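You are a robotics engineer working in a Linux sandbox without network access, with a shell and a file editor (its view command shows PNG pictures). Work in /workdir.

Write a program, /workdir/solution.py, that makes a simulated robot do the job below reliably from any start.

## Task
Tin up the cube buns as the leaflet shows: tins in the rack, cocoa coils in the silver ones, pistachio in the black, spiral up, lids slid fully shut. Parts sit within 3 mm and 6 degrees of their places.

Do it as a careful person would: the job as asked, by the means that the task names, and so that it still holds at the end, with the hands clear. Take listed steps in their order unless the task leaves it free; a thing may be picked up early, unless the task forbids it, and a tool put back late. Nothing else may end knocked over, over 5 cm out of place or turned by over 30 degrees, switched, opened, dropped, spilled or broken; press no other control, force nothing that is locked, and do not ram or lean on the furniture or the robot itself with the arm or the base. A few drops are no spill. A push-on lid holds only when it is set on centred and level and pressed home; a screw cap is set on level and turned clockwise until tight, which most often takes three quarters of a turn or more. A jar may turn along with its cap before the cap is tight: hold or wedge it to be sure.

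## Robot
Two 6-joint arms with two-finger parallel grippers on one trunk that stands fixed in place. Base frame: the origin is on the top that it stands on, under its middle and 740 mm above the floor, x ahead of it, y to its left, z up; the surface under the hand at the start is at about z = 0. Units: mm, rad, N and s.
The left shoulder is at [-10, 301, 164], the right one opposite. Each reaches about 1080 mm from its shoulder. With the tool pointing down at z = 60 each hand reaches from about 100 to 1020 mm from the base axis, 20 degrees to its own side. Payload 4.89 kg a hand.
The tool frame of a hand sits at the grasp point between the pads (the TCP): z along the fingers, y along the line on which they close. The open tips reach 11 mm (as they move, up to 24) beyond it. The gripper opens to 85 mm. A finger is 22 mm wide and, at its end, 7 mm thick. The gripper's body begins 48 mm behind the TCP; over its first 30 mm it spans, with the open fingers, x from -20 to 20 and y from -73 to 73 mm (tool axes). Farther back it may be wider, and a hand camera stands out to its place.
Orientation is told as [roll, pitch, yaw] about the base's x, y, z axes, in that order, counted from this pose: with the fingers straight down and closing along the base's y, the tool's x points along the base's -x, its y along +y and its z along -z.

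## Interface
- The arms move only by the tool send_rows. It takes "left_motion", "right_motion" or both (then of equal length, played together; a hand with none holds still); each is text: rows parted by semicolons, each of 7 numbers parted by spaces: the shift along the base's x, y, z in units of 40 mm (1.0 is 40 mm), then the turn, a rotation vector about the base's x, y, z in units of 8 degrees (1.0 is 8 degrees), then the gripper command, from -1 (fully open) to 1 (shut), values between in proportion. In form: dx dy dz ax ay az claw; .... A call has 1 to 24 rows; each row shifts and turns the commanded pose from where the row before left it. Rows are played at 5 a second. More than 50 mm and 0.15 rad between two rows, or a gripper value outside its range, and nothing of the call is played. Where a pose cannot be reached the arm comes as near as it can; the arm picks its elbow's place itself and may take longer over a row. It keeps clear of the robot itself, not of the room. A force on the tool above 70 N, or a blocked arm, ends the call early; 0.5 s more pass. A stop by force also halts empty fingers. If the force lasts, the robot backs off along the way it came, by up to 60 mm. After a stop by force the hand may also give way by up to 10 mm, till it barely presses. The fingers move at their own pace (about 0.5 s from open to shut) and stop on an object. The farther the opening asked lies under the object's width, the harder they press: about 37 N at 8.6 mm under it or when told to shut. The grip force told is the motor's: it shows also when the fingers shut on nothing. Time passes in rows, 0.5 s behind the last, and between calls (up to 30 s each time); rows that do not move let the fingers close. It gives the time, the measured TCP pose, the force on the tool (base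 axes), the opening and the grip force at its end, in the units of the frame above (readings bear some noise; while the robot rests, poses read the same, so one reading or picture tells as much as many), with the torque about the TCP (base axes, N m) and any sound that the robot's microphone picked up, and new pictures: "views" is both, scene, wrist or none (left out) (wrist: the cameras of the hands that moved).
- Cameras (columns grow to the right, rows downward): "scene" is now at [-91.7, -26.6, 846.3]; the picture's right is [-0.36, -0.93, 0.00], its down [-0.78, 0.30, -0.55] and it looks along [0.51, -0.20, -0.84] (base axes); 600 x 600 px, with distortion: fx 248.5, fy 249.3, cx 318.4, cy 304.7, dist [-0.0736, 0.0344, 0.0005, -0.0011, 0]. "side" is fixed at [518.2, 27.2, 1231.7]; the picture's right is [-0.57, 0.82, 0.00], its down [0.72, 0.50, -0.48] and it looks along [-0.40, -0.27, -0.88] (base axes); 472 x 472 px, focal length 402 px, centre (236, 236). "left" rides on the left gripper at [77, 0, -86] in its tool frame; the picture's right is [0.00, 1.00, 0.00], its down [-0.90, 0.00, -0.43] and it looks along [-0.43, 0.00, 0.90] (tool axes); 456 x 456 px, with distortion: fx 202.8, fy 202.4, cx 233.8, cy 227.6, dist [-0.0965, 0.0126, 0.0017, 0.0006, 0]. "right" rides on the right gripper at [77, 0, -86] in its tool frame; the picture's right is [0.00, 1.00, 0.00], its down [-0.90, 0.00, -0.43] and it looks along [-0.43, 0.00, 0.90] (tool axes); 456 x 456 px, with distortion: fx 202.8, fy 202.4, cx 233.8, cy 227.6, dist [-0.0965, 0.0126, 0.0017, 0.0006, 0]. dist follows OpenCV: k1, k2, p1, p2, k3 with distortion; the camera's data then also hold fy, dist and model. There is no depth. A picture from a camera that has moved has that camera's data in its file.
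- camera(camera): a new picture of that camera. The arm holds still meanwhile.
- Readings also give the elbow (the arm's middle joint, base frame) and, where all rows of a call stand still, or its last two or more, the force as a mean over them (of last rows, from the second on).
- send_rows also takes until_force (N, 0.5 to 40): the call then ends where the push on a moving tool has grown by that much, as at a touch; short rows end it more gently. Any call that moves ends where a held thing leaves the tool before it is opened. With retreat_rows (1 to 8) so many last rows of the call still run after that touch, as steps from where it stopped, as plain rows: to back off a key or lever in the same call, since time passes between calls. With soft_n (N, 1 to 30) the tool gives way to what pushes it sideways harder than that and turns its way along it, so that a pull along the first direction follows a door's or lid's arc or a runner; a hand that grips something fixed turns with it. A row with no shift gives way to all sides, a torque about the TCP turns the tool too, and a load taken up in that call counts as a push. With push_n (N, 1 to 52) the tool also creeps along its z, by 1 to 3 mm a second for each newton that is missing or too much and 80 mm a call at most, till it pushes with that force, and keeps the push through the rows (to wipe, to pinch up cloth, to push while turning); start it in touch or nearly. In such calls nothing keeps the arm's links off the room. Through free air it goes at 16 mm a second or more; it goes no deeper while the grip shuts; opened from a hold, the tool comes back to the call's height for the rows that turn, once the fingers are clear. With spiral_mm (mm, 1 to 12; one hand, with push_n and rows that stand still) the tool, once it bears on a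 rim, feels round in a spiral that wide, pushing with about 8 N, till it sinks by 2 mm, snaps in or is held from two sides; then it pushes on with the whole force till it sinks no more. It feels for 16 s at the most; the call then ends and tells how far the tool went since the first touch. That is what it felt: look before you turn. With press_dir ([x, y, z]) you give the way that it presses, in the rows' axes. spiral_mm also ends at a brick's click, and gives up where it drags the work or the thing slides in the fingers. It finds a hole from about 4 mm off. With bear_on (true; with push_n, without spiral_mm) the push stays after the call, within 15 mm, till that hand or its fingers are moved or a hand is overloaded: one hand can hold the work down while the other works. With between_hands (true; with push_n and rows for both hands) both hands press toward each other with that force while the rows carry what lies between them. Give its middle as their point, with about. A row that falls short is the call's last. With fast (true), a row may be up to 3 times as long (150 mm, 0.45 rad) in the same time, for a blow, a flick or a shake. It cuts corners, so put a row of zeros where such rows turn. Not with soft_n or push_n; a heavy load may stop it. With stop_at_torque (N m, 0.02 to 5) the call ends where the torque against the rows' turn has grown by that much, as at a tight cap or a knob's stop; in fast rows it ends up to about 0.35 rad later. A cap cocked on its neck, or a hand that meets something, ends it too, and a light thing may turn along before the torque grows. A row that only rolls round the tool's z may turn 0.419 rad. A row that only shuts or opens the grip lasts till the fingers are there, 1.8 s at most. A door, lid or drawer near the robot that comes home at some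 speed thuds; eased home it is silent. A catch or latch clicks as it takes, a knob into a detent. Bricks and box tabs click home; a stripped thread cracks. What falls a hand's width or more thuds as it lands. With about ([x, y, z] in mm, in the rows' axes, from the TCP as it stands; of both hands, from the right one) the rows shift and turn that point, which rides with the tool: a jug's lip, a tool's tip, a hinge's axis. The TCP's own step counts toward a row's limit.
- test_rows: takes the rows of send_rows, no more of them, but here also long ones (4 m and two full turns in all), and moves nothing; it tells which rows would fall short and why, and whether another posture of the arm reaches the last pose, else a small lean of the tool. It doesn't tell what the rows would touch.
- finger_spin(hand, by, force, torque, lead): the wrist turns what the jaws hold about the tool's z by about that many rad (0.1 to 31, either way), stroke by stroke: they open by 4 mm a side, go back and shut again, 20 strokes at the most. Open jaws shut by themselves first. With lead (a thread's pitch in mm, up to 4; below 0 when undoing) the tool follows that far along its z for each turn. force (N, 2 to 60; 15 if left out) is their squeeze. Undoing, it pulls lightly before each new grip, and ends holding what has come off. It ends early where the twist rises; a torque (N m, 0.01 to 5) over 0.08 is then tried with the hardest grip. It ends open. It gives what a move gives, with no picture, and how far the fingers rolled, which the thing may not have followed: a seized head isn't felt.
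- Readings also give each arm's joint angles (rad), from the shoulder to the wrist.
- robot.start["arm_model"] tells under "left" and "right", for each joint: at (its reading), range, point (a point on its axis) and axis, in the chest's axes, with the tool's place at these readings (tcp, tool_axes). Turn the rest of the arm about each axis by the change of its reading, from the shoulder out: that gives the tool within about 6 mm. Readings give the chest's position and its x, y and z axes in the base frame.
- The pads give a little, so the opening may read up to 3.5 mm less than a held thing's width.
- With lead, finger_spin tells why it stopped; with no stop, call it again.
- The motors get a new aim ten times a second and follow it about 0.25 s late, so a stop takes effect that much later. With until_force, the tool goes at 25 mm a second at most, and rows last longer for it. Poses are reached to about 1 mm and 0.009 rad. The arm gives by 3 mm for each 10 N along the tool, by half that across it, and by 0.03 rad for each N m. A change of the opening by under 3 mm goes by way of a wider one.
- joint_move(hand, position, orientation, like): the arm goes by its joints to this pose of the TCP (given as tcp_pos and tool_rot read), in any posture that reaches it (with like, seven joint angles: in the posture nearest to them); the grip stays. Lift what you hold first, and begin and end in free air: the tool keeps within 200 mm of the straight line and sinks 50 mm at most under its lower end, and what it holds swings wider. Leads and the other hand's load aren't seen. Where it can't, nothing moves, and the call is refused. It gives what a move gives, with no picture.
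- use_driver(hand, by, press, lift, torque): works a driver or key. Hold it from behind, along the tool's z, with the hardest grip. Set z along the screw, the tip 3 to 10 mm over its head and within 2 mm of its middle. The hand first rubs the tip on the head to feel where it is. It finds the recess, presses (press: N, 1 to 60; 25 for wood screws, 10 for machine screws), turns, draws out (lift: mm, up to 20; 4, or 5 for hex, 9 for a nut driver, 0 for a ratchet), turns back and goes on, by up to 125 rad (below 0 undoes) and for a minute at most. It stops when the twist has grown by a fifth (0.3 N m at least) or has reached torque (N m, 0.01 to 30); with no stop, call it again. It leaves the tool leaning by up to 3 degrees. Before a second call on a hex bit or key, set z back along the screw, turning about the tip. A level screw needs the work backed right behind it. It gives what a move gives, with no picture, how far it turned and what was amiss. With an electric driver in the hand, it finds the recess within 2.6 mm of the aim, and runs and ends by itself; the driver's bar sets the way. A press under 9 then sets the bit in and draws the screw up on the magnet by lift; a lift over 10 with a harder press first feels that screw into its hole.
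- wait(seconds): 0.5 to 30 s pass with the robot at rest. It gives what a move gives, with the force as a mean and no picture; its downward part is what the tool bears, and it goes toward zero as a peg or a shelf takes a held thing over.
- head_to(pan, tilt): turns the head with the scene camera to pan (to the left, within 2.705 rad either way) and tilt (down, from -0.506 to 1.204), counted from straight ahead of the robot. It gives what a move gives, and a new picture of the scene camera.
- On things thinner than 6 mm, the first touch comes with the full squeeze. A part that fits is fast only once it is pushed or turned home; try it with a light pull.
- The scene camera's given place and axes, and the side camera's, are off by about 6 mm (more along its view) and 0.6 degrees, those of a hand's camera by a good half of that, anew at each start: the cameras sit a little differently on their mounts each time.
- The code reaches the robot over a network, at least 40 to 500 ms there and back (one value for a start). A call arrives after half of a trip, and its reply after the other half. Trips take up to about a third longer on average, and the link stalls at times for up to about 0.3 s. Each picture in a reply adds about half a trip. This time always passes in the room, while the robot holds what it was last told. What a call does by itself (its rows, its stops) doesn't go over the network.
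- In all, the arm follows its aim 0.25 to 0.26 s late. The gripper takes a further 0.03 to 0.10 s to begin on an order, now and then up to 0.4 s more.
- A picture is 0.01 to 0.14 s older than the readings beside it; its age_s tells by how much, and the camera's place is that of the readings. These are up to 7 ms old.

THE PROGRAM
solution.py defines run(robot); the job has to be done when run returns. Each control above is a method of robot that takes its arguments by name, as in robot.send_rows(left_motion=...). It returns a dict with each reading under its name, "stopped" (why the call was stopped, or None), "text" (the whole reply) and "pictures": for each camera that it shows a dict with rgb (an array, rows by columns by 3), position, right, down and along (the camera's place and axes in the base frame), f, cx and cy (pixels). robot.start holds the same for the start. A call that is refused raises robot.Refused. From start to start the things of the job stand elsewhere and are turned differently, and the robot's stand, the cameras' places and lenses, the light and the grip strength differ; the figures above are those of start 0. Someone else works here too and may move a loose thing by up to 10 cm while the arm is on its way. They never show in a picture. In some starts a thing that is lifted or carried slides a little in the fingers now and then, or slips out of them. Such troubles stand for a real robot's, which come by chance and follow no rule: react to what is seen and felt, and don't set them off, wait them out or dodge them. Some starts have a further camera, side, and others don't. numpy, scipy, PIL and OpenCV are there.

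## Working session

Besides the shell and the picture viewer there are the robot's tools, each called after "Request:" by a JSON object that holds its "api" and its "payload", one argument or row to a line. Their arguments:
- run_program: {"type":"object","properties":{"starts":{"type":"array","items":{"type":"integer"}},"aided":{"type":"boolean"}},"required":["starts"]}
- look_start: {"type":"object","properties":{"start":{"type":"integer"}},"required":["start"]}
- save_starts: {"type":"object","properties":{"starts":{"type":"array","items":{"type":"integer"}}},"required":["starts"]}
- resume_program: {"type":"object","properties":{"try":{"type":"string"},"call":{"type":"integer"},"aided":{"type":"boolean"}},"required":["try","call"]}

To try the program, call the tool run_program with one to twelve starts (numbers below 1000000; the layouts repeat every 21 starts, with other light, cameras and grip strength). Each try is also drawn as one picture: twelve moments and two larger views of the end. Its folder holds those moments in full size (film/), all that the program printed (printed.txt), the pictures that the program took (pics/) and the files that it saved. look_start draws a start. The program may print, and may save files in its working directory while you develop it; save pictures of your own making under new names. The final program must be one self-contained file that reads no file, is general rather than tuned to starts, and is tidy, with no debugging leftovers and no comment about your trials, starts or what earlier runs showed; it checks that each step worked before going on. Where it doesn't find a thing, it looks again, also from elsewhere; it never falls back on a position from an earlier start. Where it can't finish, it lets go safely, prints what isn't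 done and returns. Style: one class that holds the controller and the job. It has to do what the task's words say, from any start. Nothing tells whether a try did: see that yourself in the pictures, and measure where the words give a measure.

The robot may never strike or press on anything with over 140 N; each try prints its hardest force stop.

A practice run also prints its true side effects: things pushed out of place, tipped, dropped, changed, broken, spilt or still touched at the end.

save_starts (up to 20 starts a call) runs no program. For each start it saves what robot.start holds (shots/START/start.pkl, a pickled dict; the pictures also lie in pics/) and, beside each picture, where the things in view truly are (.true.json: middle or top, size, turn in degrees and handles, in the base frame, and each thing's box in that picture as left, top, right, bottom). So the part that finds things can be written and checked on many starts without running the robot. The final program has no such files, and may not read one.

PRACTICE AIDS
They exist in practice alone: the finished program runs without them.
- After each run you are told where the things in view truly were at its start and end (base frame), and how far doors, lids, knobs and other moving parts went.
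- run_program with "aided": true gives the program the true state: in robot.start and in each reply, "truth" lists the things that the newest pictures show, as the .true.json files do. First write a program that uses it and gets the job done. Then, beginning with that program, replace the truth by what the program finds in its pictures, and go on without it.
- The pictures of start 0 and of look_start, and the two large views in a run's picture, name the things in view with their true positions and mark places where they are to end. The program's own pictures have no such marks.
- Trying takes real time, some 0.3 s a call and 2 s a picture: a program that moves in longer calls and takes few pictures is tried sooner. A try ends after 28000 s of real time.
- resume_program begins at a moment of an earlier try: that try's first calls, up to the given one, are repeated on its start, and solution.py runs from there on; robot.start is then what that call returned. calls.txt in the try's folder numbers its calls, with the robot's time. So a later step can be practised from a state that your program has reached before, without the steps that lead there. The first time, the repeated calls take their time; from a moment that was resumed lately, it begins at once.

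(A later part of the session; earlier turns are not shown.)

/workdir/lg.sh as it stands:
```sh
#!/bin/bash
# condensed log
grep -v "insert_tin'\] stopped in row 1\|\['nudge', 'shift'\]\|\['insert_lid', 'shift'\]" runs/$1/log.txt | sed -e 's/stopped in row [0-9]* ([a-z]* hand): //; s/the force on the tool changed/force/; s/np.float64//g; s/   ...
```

Request:
{"api": "run_program", "payload": {
  "starts": [85,140,162,163,167,168,169,170],
  "aided": true
}}

```text
start 85: the program ran to its end; ended at 1528 s after 1090 calls; force stops 0; side effects: none; picture: runs/030_start85/film.png
truly, at the start (base frame, mm): tin rack middle [252.0, 50.0, 15.0], turned -90.0 degrees; cube tin middle [131.0, 154.0, 28.0], turned 92.0 degrees; cocoa dough coil middle [375.0, -58.0, 22.0], turned 90.0 degrees; sliding lid middle [128.0, -60.0, 13.0], turned 123.0 degrees; cube tin middle [286.0, 429.0, 28.0], turned 168.0 degrees; pistachio dough coil middle [461.0, -14.0, 14.0], turned 81.0 degrees; sliding lid middle [272.0, -328.0, 13.0], turned -64.0 degrees; cube tin middle [394.0, 263.0, 28.0], turned 161.0 degrees; cocoa dough coil middle [431.0, 119.0, 18.0], turned -77.0 degrees; sliding lid middle [141.0, -235.0, 13.0], turned 45.0 degrees; cube tin middle [425.0, 360.0, 28.0], turned -31.0 degrees; pistachio dough coil middle [394.0, 10.0, 22.0], turned 7.0 degrees; sliding lid middle [473.0, -284.0, 13.0], turned -113.0 degrees; pastry board middle [375.0, -23.0, 4.0], turned -90.0 degrees; leaflet middle [614.0, 49.0, 133.0], turned -93.0 degrees
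truly, at the end (base frame, mm): tin rack middle [252.0, 50.0, 15.0], turned -90.0 degrees; cube tin middle [262.0, 182.0, 31.0], turned -90.0 degrees; cocoa dough coil middle [261.0, 5.0, 21.0], turned 63.0 degrees; sliding lid middle [263.0, -82.0, 67.0], turned -90.0 degrees; cube tin middle [262.0, -82.0, 31.0], turned -90.0 degrees; pistachio dough coil middle [262.0, 94.0, 21.0], turned 136.0 degrees; sliding lid middle [263.0, 94.0, 67.0], turned -90.0 degrees; cube tin middle [262.0, 7.0, 31.0], turned -90.0 degrees; sliding lid middle [263.0, 7.0, 67.0], turned -90.0 degrees; cube tin middle [262.0, 94.0, 31.0], turned 90.0 degrees; pistachio dough coil middle [262.0, -81.0, 21.0], turned 37.0 degrees; sliding lid middle [263.0, 181.0, 67.0], turned -90.0 degrees; pastry board middle [375.0, -23.0, 4.0], turned -90.0 degrees; leaflet middle [614.0, 49.0, 133.0], turned -93.0 degrees
Trouble with a tin: the held thing left the tool
Trouble with a tin: the held thing left the tool
Trouble with a tin: the fingers did not close on the part
Trouble with a tin: the held thing left the tool
Trouble with a tin: the held thing left the tool
Trouble with a tin: the held thing left the tool
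Trouble with a tin: the held thing left the tool
Trouble with a coil: the held thing left the tool
Trouble with a lid: the held thing left the tool
Trouble with a lid: the held thing left the tool
Trouble with a lid: the held thing left the tool
All four buns are tinned up.

start 140: the program ran to its end; ended at 1044 s after 752 calls; force stops 0; side effects: none; picture: runs/030_start140/film.png
truly, at the start (base frame, mm): tin rack middle [212.0, -91.0, 15.0], turned -90.0 degrees; cube tin middle [40.0, 99.0, 28.0], turned -160.0 degrees; cocoa dough coil middle [163.0, 199.0, 14.0], turned 150.0 degrees; sliding lid middle [334.0, -329.0, 13.0], turned 112.0 degrees; cube tin middle [66.0, 273.0, 28.0], turned -125.0 degrees; pistachio dough coil middle [-1.0, -245.0, 14.0], turned -125.0 degrees; sliding lid middle [215.0, -390.0, 13.0], turned -91.0 degrees; cube tin middle [369.0, 268.0, 28.0], turned -153.0 degrees; cocoa dough coil middle [306.0, 34.0, 22.0], turned -23.0 degrees; sliding lid middle [97.0, -189.0, 13.0], turned 154.0 degrees; cube tin middle [94.0, -75.0, 28.0], turned 84.0 degrees; pistachio dough coil middle [400.0, -94.0, 14.0], turned -16.0 degrees; sliding lid middle [325.0, -510.0, 13.0], turned -98.0 degrees; leaflet middle [542.0, -159.0, 133.0], turned -90.0 degrees; pastry board middle [326.0, -100.0, 4.0], turned -90.0 degrees
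truly, at the end (base frame, mm): tin rack middle [212.0, -91.0, 15.0], turned -90.0 degrees; cube tin middle [223.0, 40.0, 31.0], turned -90.0 degrees; cocoa dough coil middle [222.0, -137.0, 21.0], turned 150.0 degrees; sliding lid middle [223.0, -46.0, 67.0], turned -90.0 degrees; cube tin middle [221.0, -224.0, 31.0], turned 90.0 degrees; pistachio dough coil middle [221.0, -224.0, 21.0], turned -157.0 degrees; sliding lid middle [222.0, -224.0, 67.0], turned -91.0 degrees; cube tin middle [222.0, -136.0, 31.0], turned 90.0 degrees; cocoa dough coil middle [224.0, 40.0, 21.0], turned 36.0 degrees; sliding lid middle [224.0, 40.0, 67.0], turned -91.0 degrees; cube tin middle [222.0, -47.0, 31.0], turned 90.0 degrees; pistachio dough coil middle [223.0, -47.0, 21.0], turned 42.0 degrees; sliding lid middle [223.0, -136.0, 67.0], turned -90.0 degrees; pastry board middle [326.0, -100.0, 4.0], turned -90.0 degrees; leaflet middle [542.0, -159.0, 133.0], turned -90.0 degrees
Trouble with a tin: the held thing left the tool
Trouble with a tin: the held thing left the tool
Trouble with a coil: the held thing left the tool
All four buns are tinned up.

start 162: the program ran to its end; ended at 1165 s after 862 calls; force stops 0; side effects: none; picture: runs/030_start162/film.png
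truly, at the start (base frame, mm): tin rack middle [252.0, 50.0, 15.0], turned -90.0 degrees; cocoa dough coil middle [349.0, -79.0, 22.0], turned -9.0 degrees; sliding lid middle [226.0, -195.0, 13.0], turned -12.0 degrees; cube tin middle [205.0, 361.0, 28.0], turned 50.0 degrees; pistachio dough coil middle [445.0, 0.0, 18.0], turned -152.0 degrees; sliding lid middle [224.0, -312.0, 13.0], turned 6.0 degrees; cube tin middle [358.0, 407.0, 28.0], turned -3.0 degrees; cocoa dough coil middle [414.0, 201.0, 19.0], turned 162.0 degrees; sliding lid middle [369.0, -293.0, 13.0], turned 116.0 degrees; cube tin middle [426.0, 294.0, 28.0], turned -37.0 degrees; pistachio dough coil middle [329.0, 279.0, 14.0], turned -146.0 degrees; sliding lid middle [421.0, -170.0, 13.0], turned -24.0 degrees; leaflet middle [609.0, 40.0, 133.0], turned -95.0 degrees; pastry board middle [393.0, 43.0, 4.0], turned -97.0 degrees
truly, at the end (base frame, mm): tin rack middle [252.0, 50.0, 15.0], turned -90.0 degrees; cube tin middle [262.0, 181.0, 31.0], turned 90.0 degrees; cocoa dough coil middle [349.0, -79.0, 22.0], turned -9.0 degrees; sliding lid middle [263.0, 94.0, 67.0], turned -90.0 degrees; cube tin middle [262.0, -81.0, 31.0], turned 90.0 degrees; pistachio dough coil middle [262.0, -82.0, 21.0], turned 175.0 degrees; sliding lid middle [224.0, -312.0, 13.0], turned 6.0 degrees; cube tin middle [495.0, 318.0, 30.0], turned -119.0 degrees; cocoa dough coil middle [262.0, 182.0, 21.0], turned 110.0 degrees; sliding lid middle [263.0, 181.0, 67.0], turned -90.0 degrees; cube tin middle [262.0, 94.0, 31.0], turned -90.0 degrees; pistachio dough coil middle [262.0, 94.0, 21.0], turned 126.0 degrees; sliding lid middle [263.0, -82.0, 67.0], turned -90.0 degrees; pastry board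 middle [393.0, 43.0, 4.0], turned -97.0 degrees; docker handle middle [264.0, 576.0, 12.0], turned -87.0 degrees; drying board middle [406.0, 565.0, 10.0], turned -90.0 degrees
Trouble with a tin: the held thing left the tool
Trouble with a tin: the held thing left the tool
Trouble with a tin: the fingers did not close on the part
Not in place: tin 3, coil 3, lid 3

start 163: the program ran to its end; ended at 951 s after 809 calls; force stops 0; side effects: none; picture: runs/030_start163/film.png
truly, at the start (base frame, mm): tin rack middle [266.0, 43.0, 15.0], turned -88.0 degrees; cube tin middle [224.0, 304.0, 28.0], turned 147.0 degrees; cocoa dough coil middle [475.0, -36.0, 14.0], turned 21.0 degrees; sliding lid middle [212.0, -286.0, 13.0], turned 29.0 degrees; cube tin middle [452.0, 278.0, 28.0], turned 140.0 degrees; pistachio dough coil middle [440.0, -225.0, 14.0], turned -10.0 degrees; sliding lid middle [306.0, -412.0, 13.0], turned -101.0 degrees; cube tin middle [230.0, 420.0, 28.0], turned -166.0 degrees; cocoa dough coil middle [131.0, -18.0, 14.0], turned 158.0 degrees; sliding lid middle [529.0, -203.0, 13.0], turned 107.0 degrees; cube tin middle [361.0, 304.0, 28.0], turned -93.0 degrees; pistachio dough coil middle [131.0, 116.0, 14.0], turned -78.0 degrees; sliding lid middle [353.0, -244.0, 13.0], turned -105.0 degrees; leaflet middle [631.0, 92.0, 133.0], turned -90.0 degrees; pastry board middle [376.0, 50.0, 4.0], turned -90.0 degrees; brownie pack middle [146.0, -685.0, 9.0], turned -4.0 degrees
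truly, at the end (base frame, mm): tin rack middle [266.0, 43.0, 15.0], turned -89.0 degrees; cube tin middle [277.0, -1.0, 31.0], turned 92.0 degrees; cocoa dough coil middle [273.0, 175.0, 21.0], turned 48.0 degrees; sliding lid middle [280.0, -90.0, 67.0], turned -89.0 degrees; cube tin middle [279.0, -89.0, 31.0], turned -89.0 degrees; pistachio dough coil middle [278.0, -89.0, 21.0], turned -19.0 degrees; sliding lid middle [278.0, -1.0, 67.0], turned -88.0 degrees; cube tin middle [273.0, 176.0, 31.0], turned 91.0 degrees; cocoa dough coil middle [277.0, -1.0, 21.0], turned 75.0 degrees; sliding lid middle [276.0, 87.0, 67.0], turned -89.0 degrees; cube tin middle [275.0, 87.0, 31.0], turned -89.0 degrees; pistachio dough coil middle [275.0, 86.0, 21.0], turned -78.0 degrees; sliding lid middle [274.0, 176.0, 67.0], turned -89.0 degrees; pastry board middle [381.0, 47.0, 4.0], turned -89.0 degrees; leaflet middle [631.0, 92.0, 133.0], turned -90.0 degrees
Trouble with a tin: the held thing left the tool
Trouble with a tin: the held thing left the tool
Trouble with a tin: the held thing left the tool
Trouble with a tin: the fingers did not close on the part
Trouble with a tin: the held thing left the tool
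Trouble with a coil: the held thing left the tool
Trouble with a coil: the held thing left the tool
All four buns are tinned up.

start 167: the program ran to its end; ended at 1187 s after 869 calls; force stops 0; side effects: none; picture: runs/030_start167/film.png
truly, at the start (base frame, mm): tin rack middle [252.0, -150.0, 15.0], turned -90.0 degrees; cube tin middle [327.0, 95.0, 28.0], turned -5.0 degrees; cocoa dough coil middle [407.0, -100.0, 22.0], turned -121.0 degrees; sliding lid middle [328.0, -455.0, 13.0], turned 4.0 degrees; cube tin middle [320.0, 205.0, 28.0], turned -131.0 degrees; pistachio dough coil middle [441.0, -213.0, 22.0], turned -11.0 degrees; sliding lid middle [320.0, -566.0, 13.0], turned -72.0 degrees; cube tin middle [531.0, 111.0, 28.0], turned 27.0 degrees; cocoa dough coil middle [432.0, 43.0, 14.0], turned 132.0 degrees; sliding lid middle [103.0, -202.0, 13.0], turned -160.0 degrees; cube tin middle [81.0, 164.0, 28.0], turned 81.0 degrees; pistachio dough coil middle [97.0, -78.0, 14.0], turned -4.0 degrees; sliding lid middle [182.0, -613.0, 13.0], turned 112.0 degrees; pastry board middle [420.0, -167.0, 4.0], turned -90.0 degrees; leaflet middle [609.0, -197.0, 133.0], turned -85.0 degrees
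truly, at the end (base frame, mm): tin rack middle [263.0, -149.0, 15.0], turned -87.0 degrees; cube tin middle [276.0, -192.0, 31.0], turned 93.0 degrees; cocoa dough coil middle [266.0, -17.0, 21.0], turned -135.0 degrees; sliding lid middle [281.0, -281.0, 67.0], turned -88.0 degrees; cube tin middle [271.0, -104.0, 31.0], turned -87.0 degrees; pistachio dough coil middle [280.0, -280.0, 21.0], turned -4.0 degrees; sliding lid middle [272.0, -103.0, 67.0], turned -87.0 degrees; cube tin middle [266.0, -18.0, 31.0], turned -87.0 degrees; cocoa dough coil middle [276.0, -192.0, 21.0], turned 101.0 degrees; sliding lid middle [277.0, -193.0, 67.0], turned -87.0 degrees; cube tin middle [280.0, -280.0, 31.0], turned 92.0 degrees; pistachio dough coil middle [272.0, -105.0, 21.0], turned -91.0 degrees; sliding lid middle [267.0, -17.0, 67.0], turned -87.0 degrees; pastry board middle [421.0, -167.0, 4.0], turned -91.0 degrees; leaflet middle [609.0, -197.0, 133.0], turned -85.0 degrees
Trouble with a tin: the fingers did not close on the part
Trouble with a tin: the held thing left the tool
Trouble with a tin: the held thing left the tool
Trouble with a tin: stopped in row 1 (right hand): the force on the tool changed by as much as was asked; the commanded pose now lies on the row's line, as far along as the tool got
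Trouble with a tin: the fingers did not close on the part
Trouble with a coil: the held thing left the tool
Trouble with a coil: the held thing left the tool
All four buns are tinned up.

start 168: the program ran to its end; ended at 722 s after 622 calls; force stops 0; side effects: none; picture: runs/030_start168/film.png
truly, at the start (base frame, mm): tin rack middle [260.0, -34.0, 15.0], turned -89.0 degrees; cube tin middle [255.0, 247.0, 28.0], turned 37.0 degrees; cocoa dough coil middle [292.0, -258.0, 14.0], turned -11.0 degrees; sliding lid middle [115.0, -301.0, 13.0], turned -171.0 degrees; cube tin middle [139.0, 164.0, 28.0], turned 101.0 degrees; pistachio dough coil middle [440.0, -49.0, 14.0], turned -109.0 degrees; sliding lid middle [198.0, -641.0, 13.0], turned -59.0 degrees; cube tin middle [489.0, 193.0, 28.0], turned -101.0 degrees; cocoa dough coil middle [360.0, 122.0, 14.0], turned -55.0 degrees; sliding lid middle [342.0, -553.0, 13.0], turned -138.0 degrees; cube tin middle [94.0, -135.0, 28.0], turned 167.0 degrees; pistachio dough coil middle [467.0, 75.0, 14.0], turned -133.0 degrees; sliding lid middle [248.0, -395.0, 13.0], turned 153.0 degrees; leaflet middle [626.0, -123.0, 133.0], turned -88.0 degrees; pastry board middle [376.0, -150.0, 4.0], turned -90.0 degrees
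truly, at the end (base frame, mm): tin rack middle [260.0, -35.0, 15.0], turned -89.0 degrees; cube tin middle [267.0, 97.0, 31.0], turned 91.0 degrees; cocoa dough coil middle [270.0, -80.0, 21.0], turned -11.0 degrees; sliding lid middle [115.0, -301.0, 13.0], turned -171.0 degrees; cube tin middle [269.0, 9.0, 31.0], turned 91.0 degrees; pistachio dough coil middle [269.0, 8.0, 21.0], turned -86.0 degrees; sliding lid middle [272.0, -79.0, 67.0], turned -89.0 degrees; cube tin middle [271.0, -79.0, 31.0], turned -89.0 degrees; cocoa dough coil middle [267.0, 98.0, 21.0], turned -29.0 degrees; sliding lid middle [268.0, 96.0, 67.0], turned -89.0 degrees; cube tin middle [272.0, -167.0, 31.0], turned -89.0 degrees; pistachio dough coil middle [319.0, -126.0, 22.0], turned -39.0 degrees; sliding lid middle [270.0, 8.0, 67.0], turned -89.0 degrees; docker handle middle [264.0, 376.0, 12.0], turned -87.0 degrees; pastry board middle [377.0, -150.0, 4.0], turned -90.0 degrees; drying board middle [406.0, 365.0, 10.0], turned -90.0 degrees
Trouble with a tin: the held thing left the tool
Trouble with a tin: the held thing left the tool
Trouble with a coil: the held thing left the tool
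Not in place: coil 4, lid 4

start 169: the program ran to its end; ended at 814 s after 632 calls; force stops 0; side effects: none; picture: runs/030_start169/film.png
truly, at the start (base frame, mm): tin rack middle [252.0, 50.0, 15.0], turned -90.0 degrees; cube tin middle [131.0, 154.0, 28.0], turned 92.0 degrees; cocoa dough coil middle [375.0, -58.0, 22.0], turned 90.0 degrees; sliding lid middle [128.0, -60.0, 13.0], turned 123.0 degrees; cube tin middle [286.0, 429.0, 28.0], turned 168.0 degrees; pistachio dough coil middle [461.0, -14.0, 14.0], turned 81.0 degrees; sliding lid middle [272.0, -328.0, 13.0], turned -64.0 degrees; cube tin middle [394.0, 263.0, 28.0], turned 161.0 degrees; cocoa dough coil middle [431.0, 119.0, 18.0], turned -77.0 degrees; sliding lid middle [141.0, -235.0, 13.0], turned 45.0 degrees; cube tin middle [425.0, 360.0, 28.0], turned -31.0 degrees; pistachio dough coil middle [394.0, 10.0, 22.0], turned 7.0 degrees; sliding lid middle [473.0, -284.0, 13.0], turned -113.0 degrees; leaflet middle [614.0, 49.0, 133.0], turned -93.0 degrees; pastry board middle [375.0, -23.0, 4.0], turned -90.0 degrees; brownie pack middle [146.0, -685.0, 9.0], turned -4.0 degrees
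truly, at the end (base frame, mm): tin rack middle [253.0, 50.0, 15.0], turned -90.0 degrees; cube tin middle [88.0, -4.0, 28.0], turned -115.0 degrees; cocoa dough coil middle [375.0, -58.0, 22.0], turned 90.0 degrees; sliding lid middle [265.0, -83.0, 67.0], turned -90.0 degrees; cube tin middle [264.0, -83.0, 31.0], turned 90.0 degrees; pistachio dough coil middle [263.0, 93.0, 21.0], turned 109.0 degrees; sliding lid middle [272.0, -328.0, 13.0], turned -64.0 degrees; cube tin middle [262.0, 181.0, 31.0], turned -90.0 degrees; cocoa dough coil middle [262.0, 180.0, 21.0], turned -40.0 degrees; sliding lid middle [264.0, 94.0, 67.0], turned -90.0 degrees; cube tin middle [263.0, 94.0, 31.0], turned 90.0 degrees; pistachio dough coil middle [264.0, -83.0, 21.0], turned -29.0 degrees; sliding lid middle [263.0, 180.0, 67.0], turned -90.0 degrees; pastry board middle [375.0, -23.0, 4.0], turned -90.0 degrees; leaflet middle [614.0, 49.0, 133.0], turned -93.0 degrees
Trouble with a tin: the held thing left the tool
Trouble with a tin: the held thing left the tool
Trouble with a coil: the held thing left the tool
Not in place: tin 3, coil 3, lid 3

start 170: the program ran to its end; ended at 1140 s after 802 calls; force stops 0; side effects: none; picture: runs/030_start170/film.png
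truly, at the start (base frame, mm): tin rack middle [254.0, -161.0, 15.0], turned -91.0 degrees; cube tin middle [267.0, 114.0, 28.0], turned -98.0 degrees; cocoa dough coil middle [90.0, -52.0, 14.0], turned 50.0 degrees; sliding lid middle [87.0, -286.0, 13.0], turned 118.0 degrees; cube tin middle [133.0, 235.0, 28.0], turned 120.0 degrees; pistachio dough coil middle [442.0, -123.0, 19.0], turned -54.0 degrees; sliding lid middle [270.0, -556.0, 13.0], turned -84.0 degrees; cube tin middle [502.0, 159.0, 28.0], turned -161.0 degrees; cocoa dough coil middle [414.0, -32.0, 22.0], turned 46.0 degrees; sliding lid middle [383.0, -497.0, 13.0], turned -147.0 degrees; cube tin middle [383.0, 71.0, 28.0], turned -138.0 degrees; pistachio dough coil middle [50.0, 109.0, 14.0], turned 126.0 degrees; sliding lid middle [185.0, -435.0, 13.0], turned -112.0 degrees; leaflet middle [599.0, -174.0, 133.0], turned -95.0 degrees; pastry board middle [393.0, -146.0, 4.0], turned -84.0 degrees
truly, at the end (base frame, mm): tin rack middle [255.0, -161.0, 15.0], turned -91.0 degrees; cube tin middle [264.0, -205.0, 31.0], turned -91.0 degrees; cocoa dough coil middle [264.0, -205.0, 21.0], turned 135.0 degrees; sliding lid middle [265.0, -204.0, 67.0], turned -91.0 degrees; cube tin middle [261.0, -293.0, 31.0], turned -91.0 degrees; pistachio dough coil middle [494.0, -60.0, 21.0], turned 3.0 degrees; sliding lid middle [266.0, -116.0, 67.0], turned -91.0 degrees; cube tin middle [267.0, -30.0, 31.0], turned -91.0 degrees; cocoa dough coil middle [266.0, -30.0, 21.0], turned 78.0 degrees; sliding lid middle [268.0, -29.0, 67.0], turned -91.0 degrees; cube tin middle [265.0, -117.0, 31.0], turned -91.0 degrees; pistachio dough coil middle [266.0, -117.0, 21.0], turned 151.0 degrees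; sliding lid middle [200.0, -441.0, 13.0], turned -112.0 degrees; pastry board middle [393.0, -145.0, 4.0], turned -84.0 degrees; leaflet middle [599.0, -174.0, 133.0], turned -95.0 degrees
Trouble with a tin: the held thing left the tool
Trouble with a tin: the held thing left the tool
Trouble with a coil: the held thing left the tool
Trouble with a lid: the part has slipped
Not in place: coil 4, lid 4
```

```bash
cd /workdir; F='CHAOS\|-> (\|NO PLAN\|BACK OUT.*True\|did not close\|FAILED\|discover .*\[.(\|grasp\|truth'; show(){ echo "=== $1"; ./lg.sh 030_start$1 150 | awk "/CHAOS .* $2/{f=1} f" | grep "$F" | sed -e 's/sNone //; s/ l-\?[0-9.]* ERR/ ERR/; s/\.0\b//g' | head -$3; }; show 162 tin 22; show 169 tin 20; show 168 coil 12; show 170 coil 12
```

```text
=== 162
178 #35 CHAOS tumble tin -70 [1 0 0]
191 #39 discover tin ['(363.2,379.1,0 y161 t0) s0 q1.03 ERR[ 0.2 -0.9 0. ] tilt0'] 
191 #39 truth [([205, 361, 28], 0), ([363, 380, 28], 0)]
217 #41 CHAOS tumble tin 50 [0 1 0]
228 #45 discover tin ['(274.1,431.8,27 y154 t89) s0 q0.71 ERR[ 1.4 -1.2 -2.4] tilt86'] 
228 #45 truth [([205, 361, 28], 0), ([248, 446, 30], 86)]
294 #55 PLAN tin (274.1,431.8,27 y154 t89) -> (413.2,268.8,32.8 y64 t89) right lean 2/2 w 56 cost 147 
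331 #62 discover tin ['(441,319.7,32.9 y152 t95) s0 q0.80 ERR[0.3 1.4 0.3] tilt86'] 
331 #62 truth [([262, 181, 31], 0), ([427, 294, 30], 86)]
331 #62 PLAN tin (441,319.7,32.9 y152 t95) -> (119.9,72.2,7.4 y-178 t15) right lean 35/45 w 60 cost 97 
347 #65 PLAN tin (413.2,269.4,27.3 y-119 t86) -> (113.7,158.5,8.3 y151 t15) right lean 19/53 w 56 cost 88 
361 #68 BACK OUT holding False the fingers did not close on the part
374 #72 discover tin ['(481.3,292.3,27 y-116 t86) s0 q0.68 ERR[-0.7 -1. -1.2] tilt86'] 
374 #72 truth [([495, 318, 30], 86)]
396 #72 PLAN tin (481.3,292.3,27 y-116 t86) -> (112.8,154.7,8.5 y-176 t15) left lean 34/38 w 56 cost 84 
402 #75 INSPECT FAILED 0.58 0.37 (480.5,292.6,28.2 y-118 t87) [-0.9 0.3 1.2] ERR[-1.6 -0.6 -0.2] tilt86
414 #79 discover tin ['(481.1,292.5,27.7 y153 t85) s0 q0.67 ERR[-0.7 -0.9 0.2] tilt86'] 
414 #79 truth [([495, 318, 30], 86)]
414 #79 PLAN tin (481.1,292.5,27.7 y153 t85) -> (210.7,365.1,7.4 y-57 t15) left lean 25/45 w 60 cost 100 
433 #82 PLAN tin (480.8,292.8,27.9 y-119 t86) -> (363.8,409.9,8.3 y31 t15) left lean 33/38 w 56 cost 63 
442 #85 PLAN tin (520.1,301.6,29 y60 t91) -> (210.7,365.1,7.6 y120 t15) left lean 31/45 w 60 cost 95 
452 #88 INSPECT FAILED 0.37 0.37 (517.9,303.4,29.5 y60 t87) [-2.1 1.8 0.5] ERR[-1.4 -0.8 1. ] tilt86
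=== 169
168 #35 CHAOS tumble tin -100 [1 0 0]
177 #39 discover tin ['(60.8,-2.6,30 y62 t85) s0 q0.83 ERR[-0.1 -0.7 0.6] tilt174'] 
177 #39 truth [([86, -14, 32], 174), ([262, 181, 31], 0)]
230 #46 CHAOS tumble tin -69 [1 0 0]
240 #50 discover tin ['(277.2,391.4,28.9 y-13 t89) s1 q0.99 ERR[0.7 0.1 1.2] tilt90'] 
240 #50 truth [([270, 364, 28], 90)]
240 #50 PLAN tin (60.8,-2.6,30 y62 t85) -> (367.2,-249.5,7.6 y-88 t15) right lean 25/45 w 60 cost 110 
265 #53 PLAN tin (277.2,391.4,28.9 y-13 t89) -> (307.1,318.3,7.3 y-103 t15) right lean 29/45 w 60 cost 119 
303 #60 discover tin ['(306.3,319.2,0 y-101 t0) s1 q1.00 ERR[ 0.3 -0.8 0. ] tilt0'] 
303 #60 truth [([306, 320, 28], 0), ([262, 181, 31], 0)]
335 #65 NO PLAN tin
343 #69 discover tin ['(84,-12.6,60.8 y33 t174) s0 q0.71 ERR[ 0.3 -0.7 1. ] tilt174'] 
343 #69 truth [([86, -14, 32], 174), ([262, -82, 31], 0), ([262, 181, 31], 0), ([261, 94, 31], 0)]
343 #69 PLAN tin (84,-12.6,60.8 y33 t174) -> (107.6,166.3,27.8 y62 t84) right lean 46/44 w 60 cost 179 
360 #71 NO PLAN tin
456 #89 truth [([86, -14, 32], 174), ([262, -82, 31], 0), ([262, 181, 31], 0), ([261, 94, 31], 0)]
456 #89 NO PLAN tin
558 #107 truth [([86, -14, 32], 174), ([262, -82, 31], 0), ([262, 181, 31], 0), ([261, 94, 31], 0)]
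632 #116 CHAOS tumble coil 54 [1 0 0]
643 #120 discover coil ['(457.2,-160.3,0 y0 t0) s1 q0.73 ERR[ 0.2 -1.3 -0.3] tilt0'] 
=== 168
378 #72 CHAOS drop coil path [ 271.7 -167.3 118.7]
388 #76 discover coil ['(308.5,-135.8,26 y131 t102) s1 q0.90 ERR[-0.5 -1. 1.2] tilt102'] 
388 #76 truth [([292, -258, 14], 0), ([269, 8, 21], 0), ([319, -126, 22], 102)]
417 #81 NO PLAN coil
426 #85 discover coil ['(308.3,-135.5,26.6 y132 t102) s1 q0.91 ERR[-0.8 -0.5 1.7] tilt102'] 
426 #85 truth [([269, -80, 21], 0), ([269, 8, 21], 0), ([267, 98, 21], 0), ([319, -126, 22], 102)]
426 #85 NO PLAN coil
512 #111 truth [([269, -80, 21], 0), ([269, 8, 21], 0), ([267, 98, 21], 0), ([319, -126, 22], 102)]
512 #111 NO PLAN coil
599 #137 truth [([269, -80, 21], 0), ([269, 8, 21], 0), ([267, 98, 21], 0), ([319, -126, 22], 102)]
=== 170
500 #75 CHAOS tumble coil -78 [0 1 0]
513 #79 discover coil ['(495.3,-74.7,23.4 y3 t91) s1 q0.80 ERR[ 0.7 -1. 2.1] tilt90'] 
513 #79 truth [([494, -60, 21], 90)]
599 #89 NO PLAN coil
669 #108 discover coil ['(493.5,-47.9,22.7 y2 t91) s1 q0.77 ERR[-0. -1.6 1.5] tilt90'] 
669 #108 truth [([263, -207, 21], 0), ([266, -31, 21], 0), ([264, -117, 21], 0)]
669 #108 NO PLAN coil
799 #136 truth [([263, -205, 21], 0), ([266, -31, 21], 0), ([264, -117, 21], 0)]
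799 #136 NO PLAN coil
907 #162 truth [([263, -205, 21], 0), ([266, -31, 21], 0), ([264, -117, 21], 0)]
1047 #175 BACK OUT holding True the part has slipped
1075 #179 discover lid ['(198.9,-441.3,0 y-112 t0) q0.99 ERR[-1.1 -0.3 -0.3] tilt0'] 
```

```bash
cd /workdir && ls && wc -l buns.py && cat solution.py
```

```text
__pycache__
a.txt
aided.py
b.txt
buns.py
cal.pkl
cal0.npy
cal0r.npy
chaos.py
cubes.pkl
dev.py
devlib.py
dims.py
e1.py
e10.py
e11.py
e12.py
e13.py
e2.py
e3.py
e4.py
e5.py
e6.py
e7.py
e8.py
e9.py
ed.py
fin.py
heldcoils.pkl
hyp0.pkl
hyp1.pkl
insp.pkl
job.py
lay1.png
lay2.png
layouts.py
lg.sh
lidholds.pkl
mkseek.py
mont.py
motion.py
off.py
old
p1.py
pics
res.py
runs
seeks.pkl
shots
show.py
sight.py
solution.py
sp.pkl
spiral_c.npy
spiral_p.npy
start0
t1.py
t10.py
t11.py
t12.py
t13.py
t14.py
t15.py
t16.py
t17.py
t18.py
t19.py
t2.py
t20.py
t21.py
t22.py
t23.py
t24.py
t25.py
t26.py
t27.py
t28.py
t29.py
t3.py
t30.py
t31.py
t32.py
t33.py
t34.py
t35.py
t36.py
t37.py
t38.py
t39.py
t4.py
t40.py
t41.py
t42.py
t43.py
t44.py
t45.py
t46.py
t47.py
t48.py
t49.py
t5.py
t50.py
t51.py
t52.py
t6.py
t7.py
t8.py
t9.py
tab.py
v.png
v2.png
v3.png
vis.py
1404 buns.py
import sys; sys.path.insert(0,'/workdir')
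from chaos import Chaos
def run(robot):
    Chaos.MODE=dict(tin=['tumble','tumble','near'],coil=['tumble','tumble','path'],lid=['near']); Chaos.PROB=0.6; Chaos.PER=dict(tin=2,coil=1,lid=0)
    Chaos(robot).work()
```

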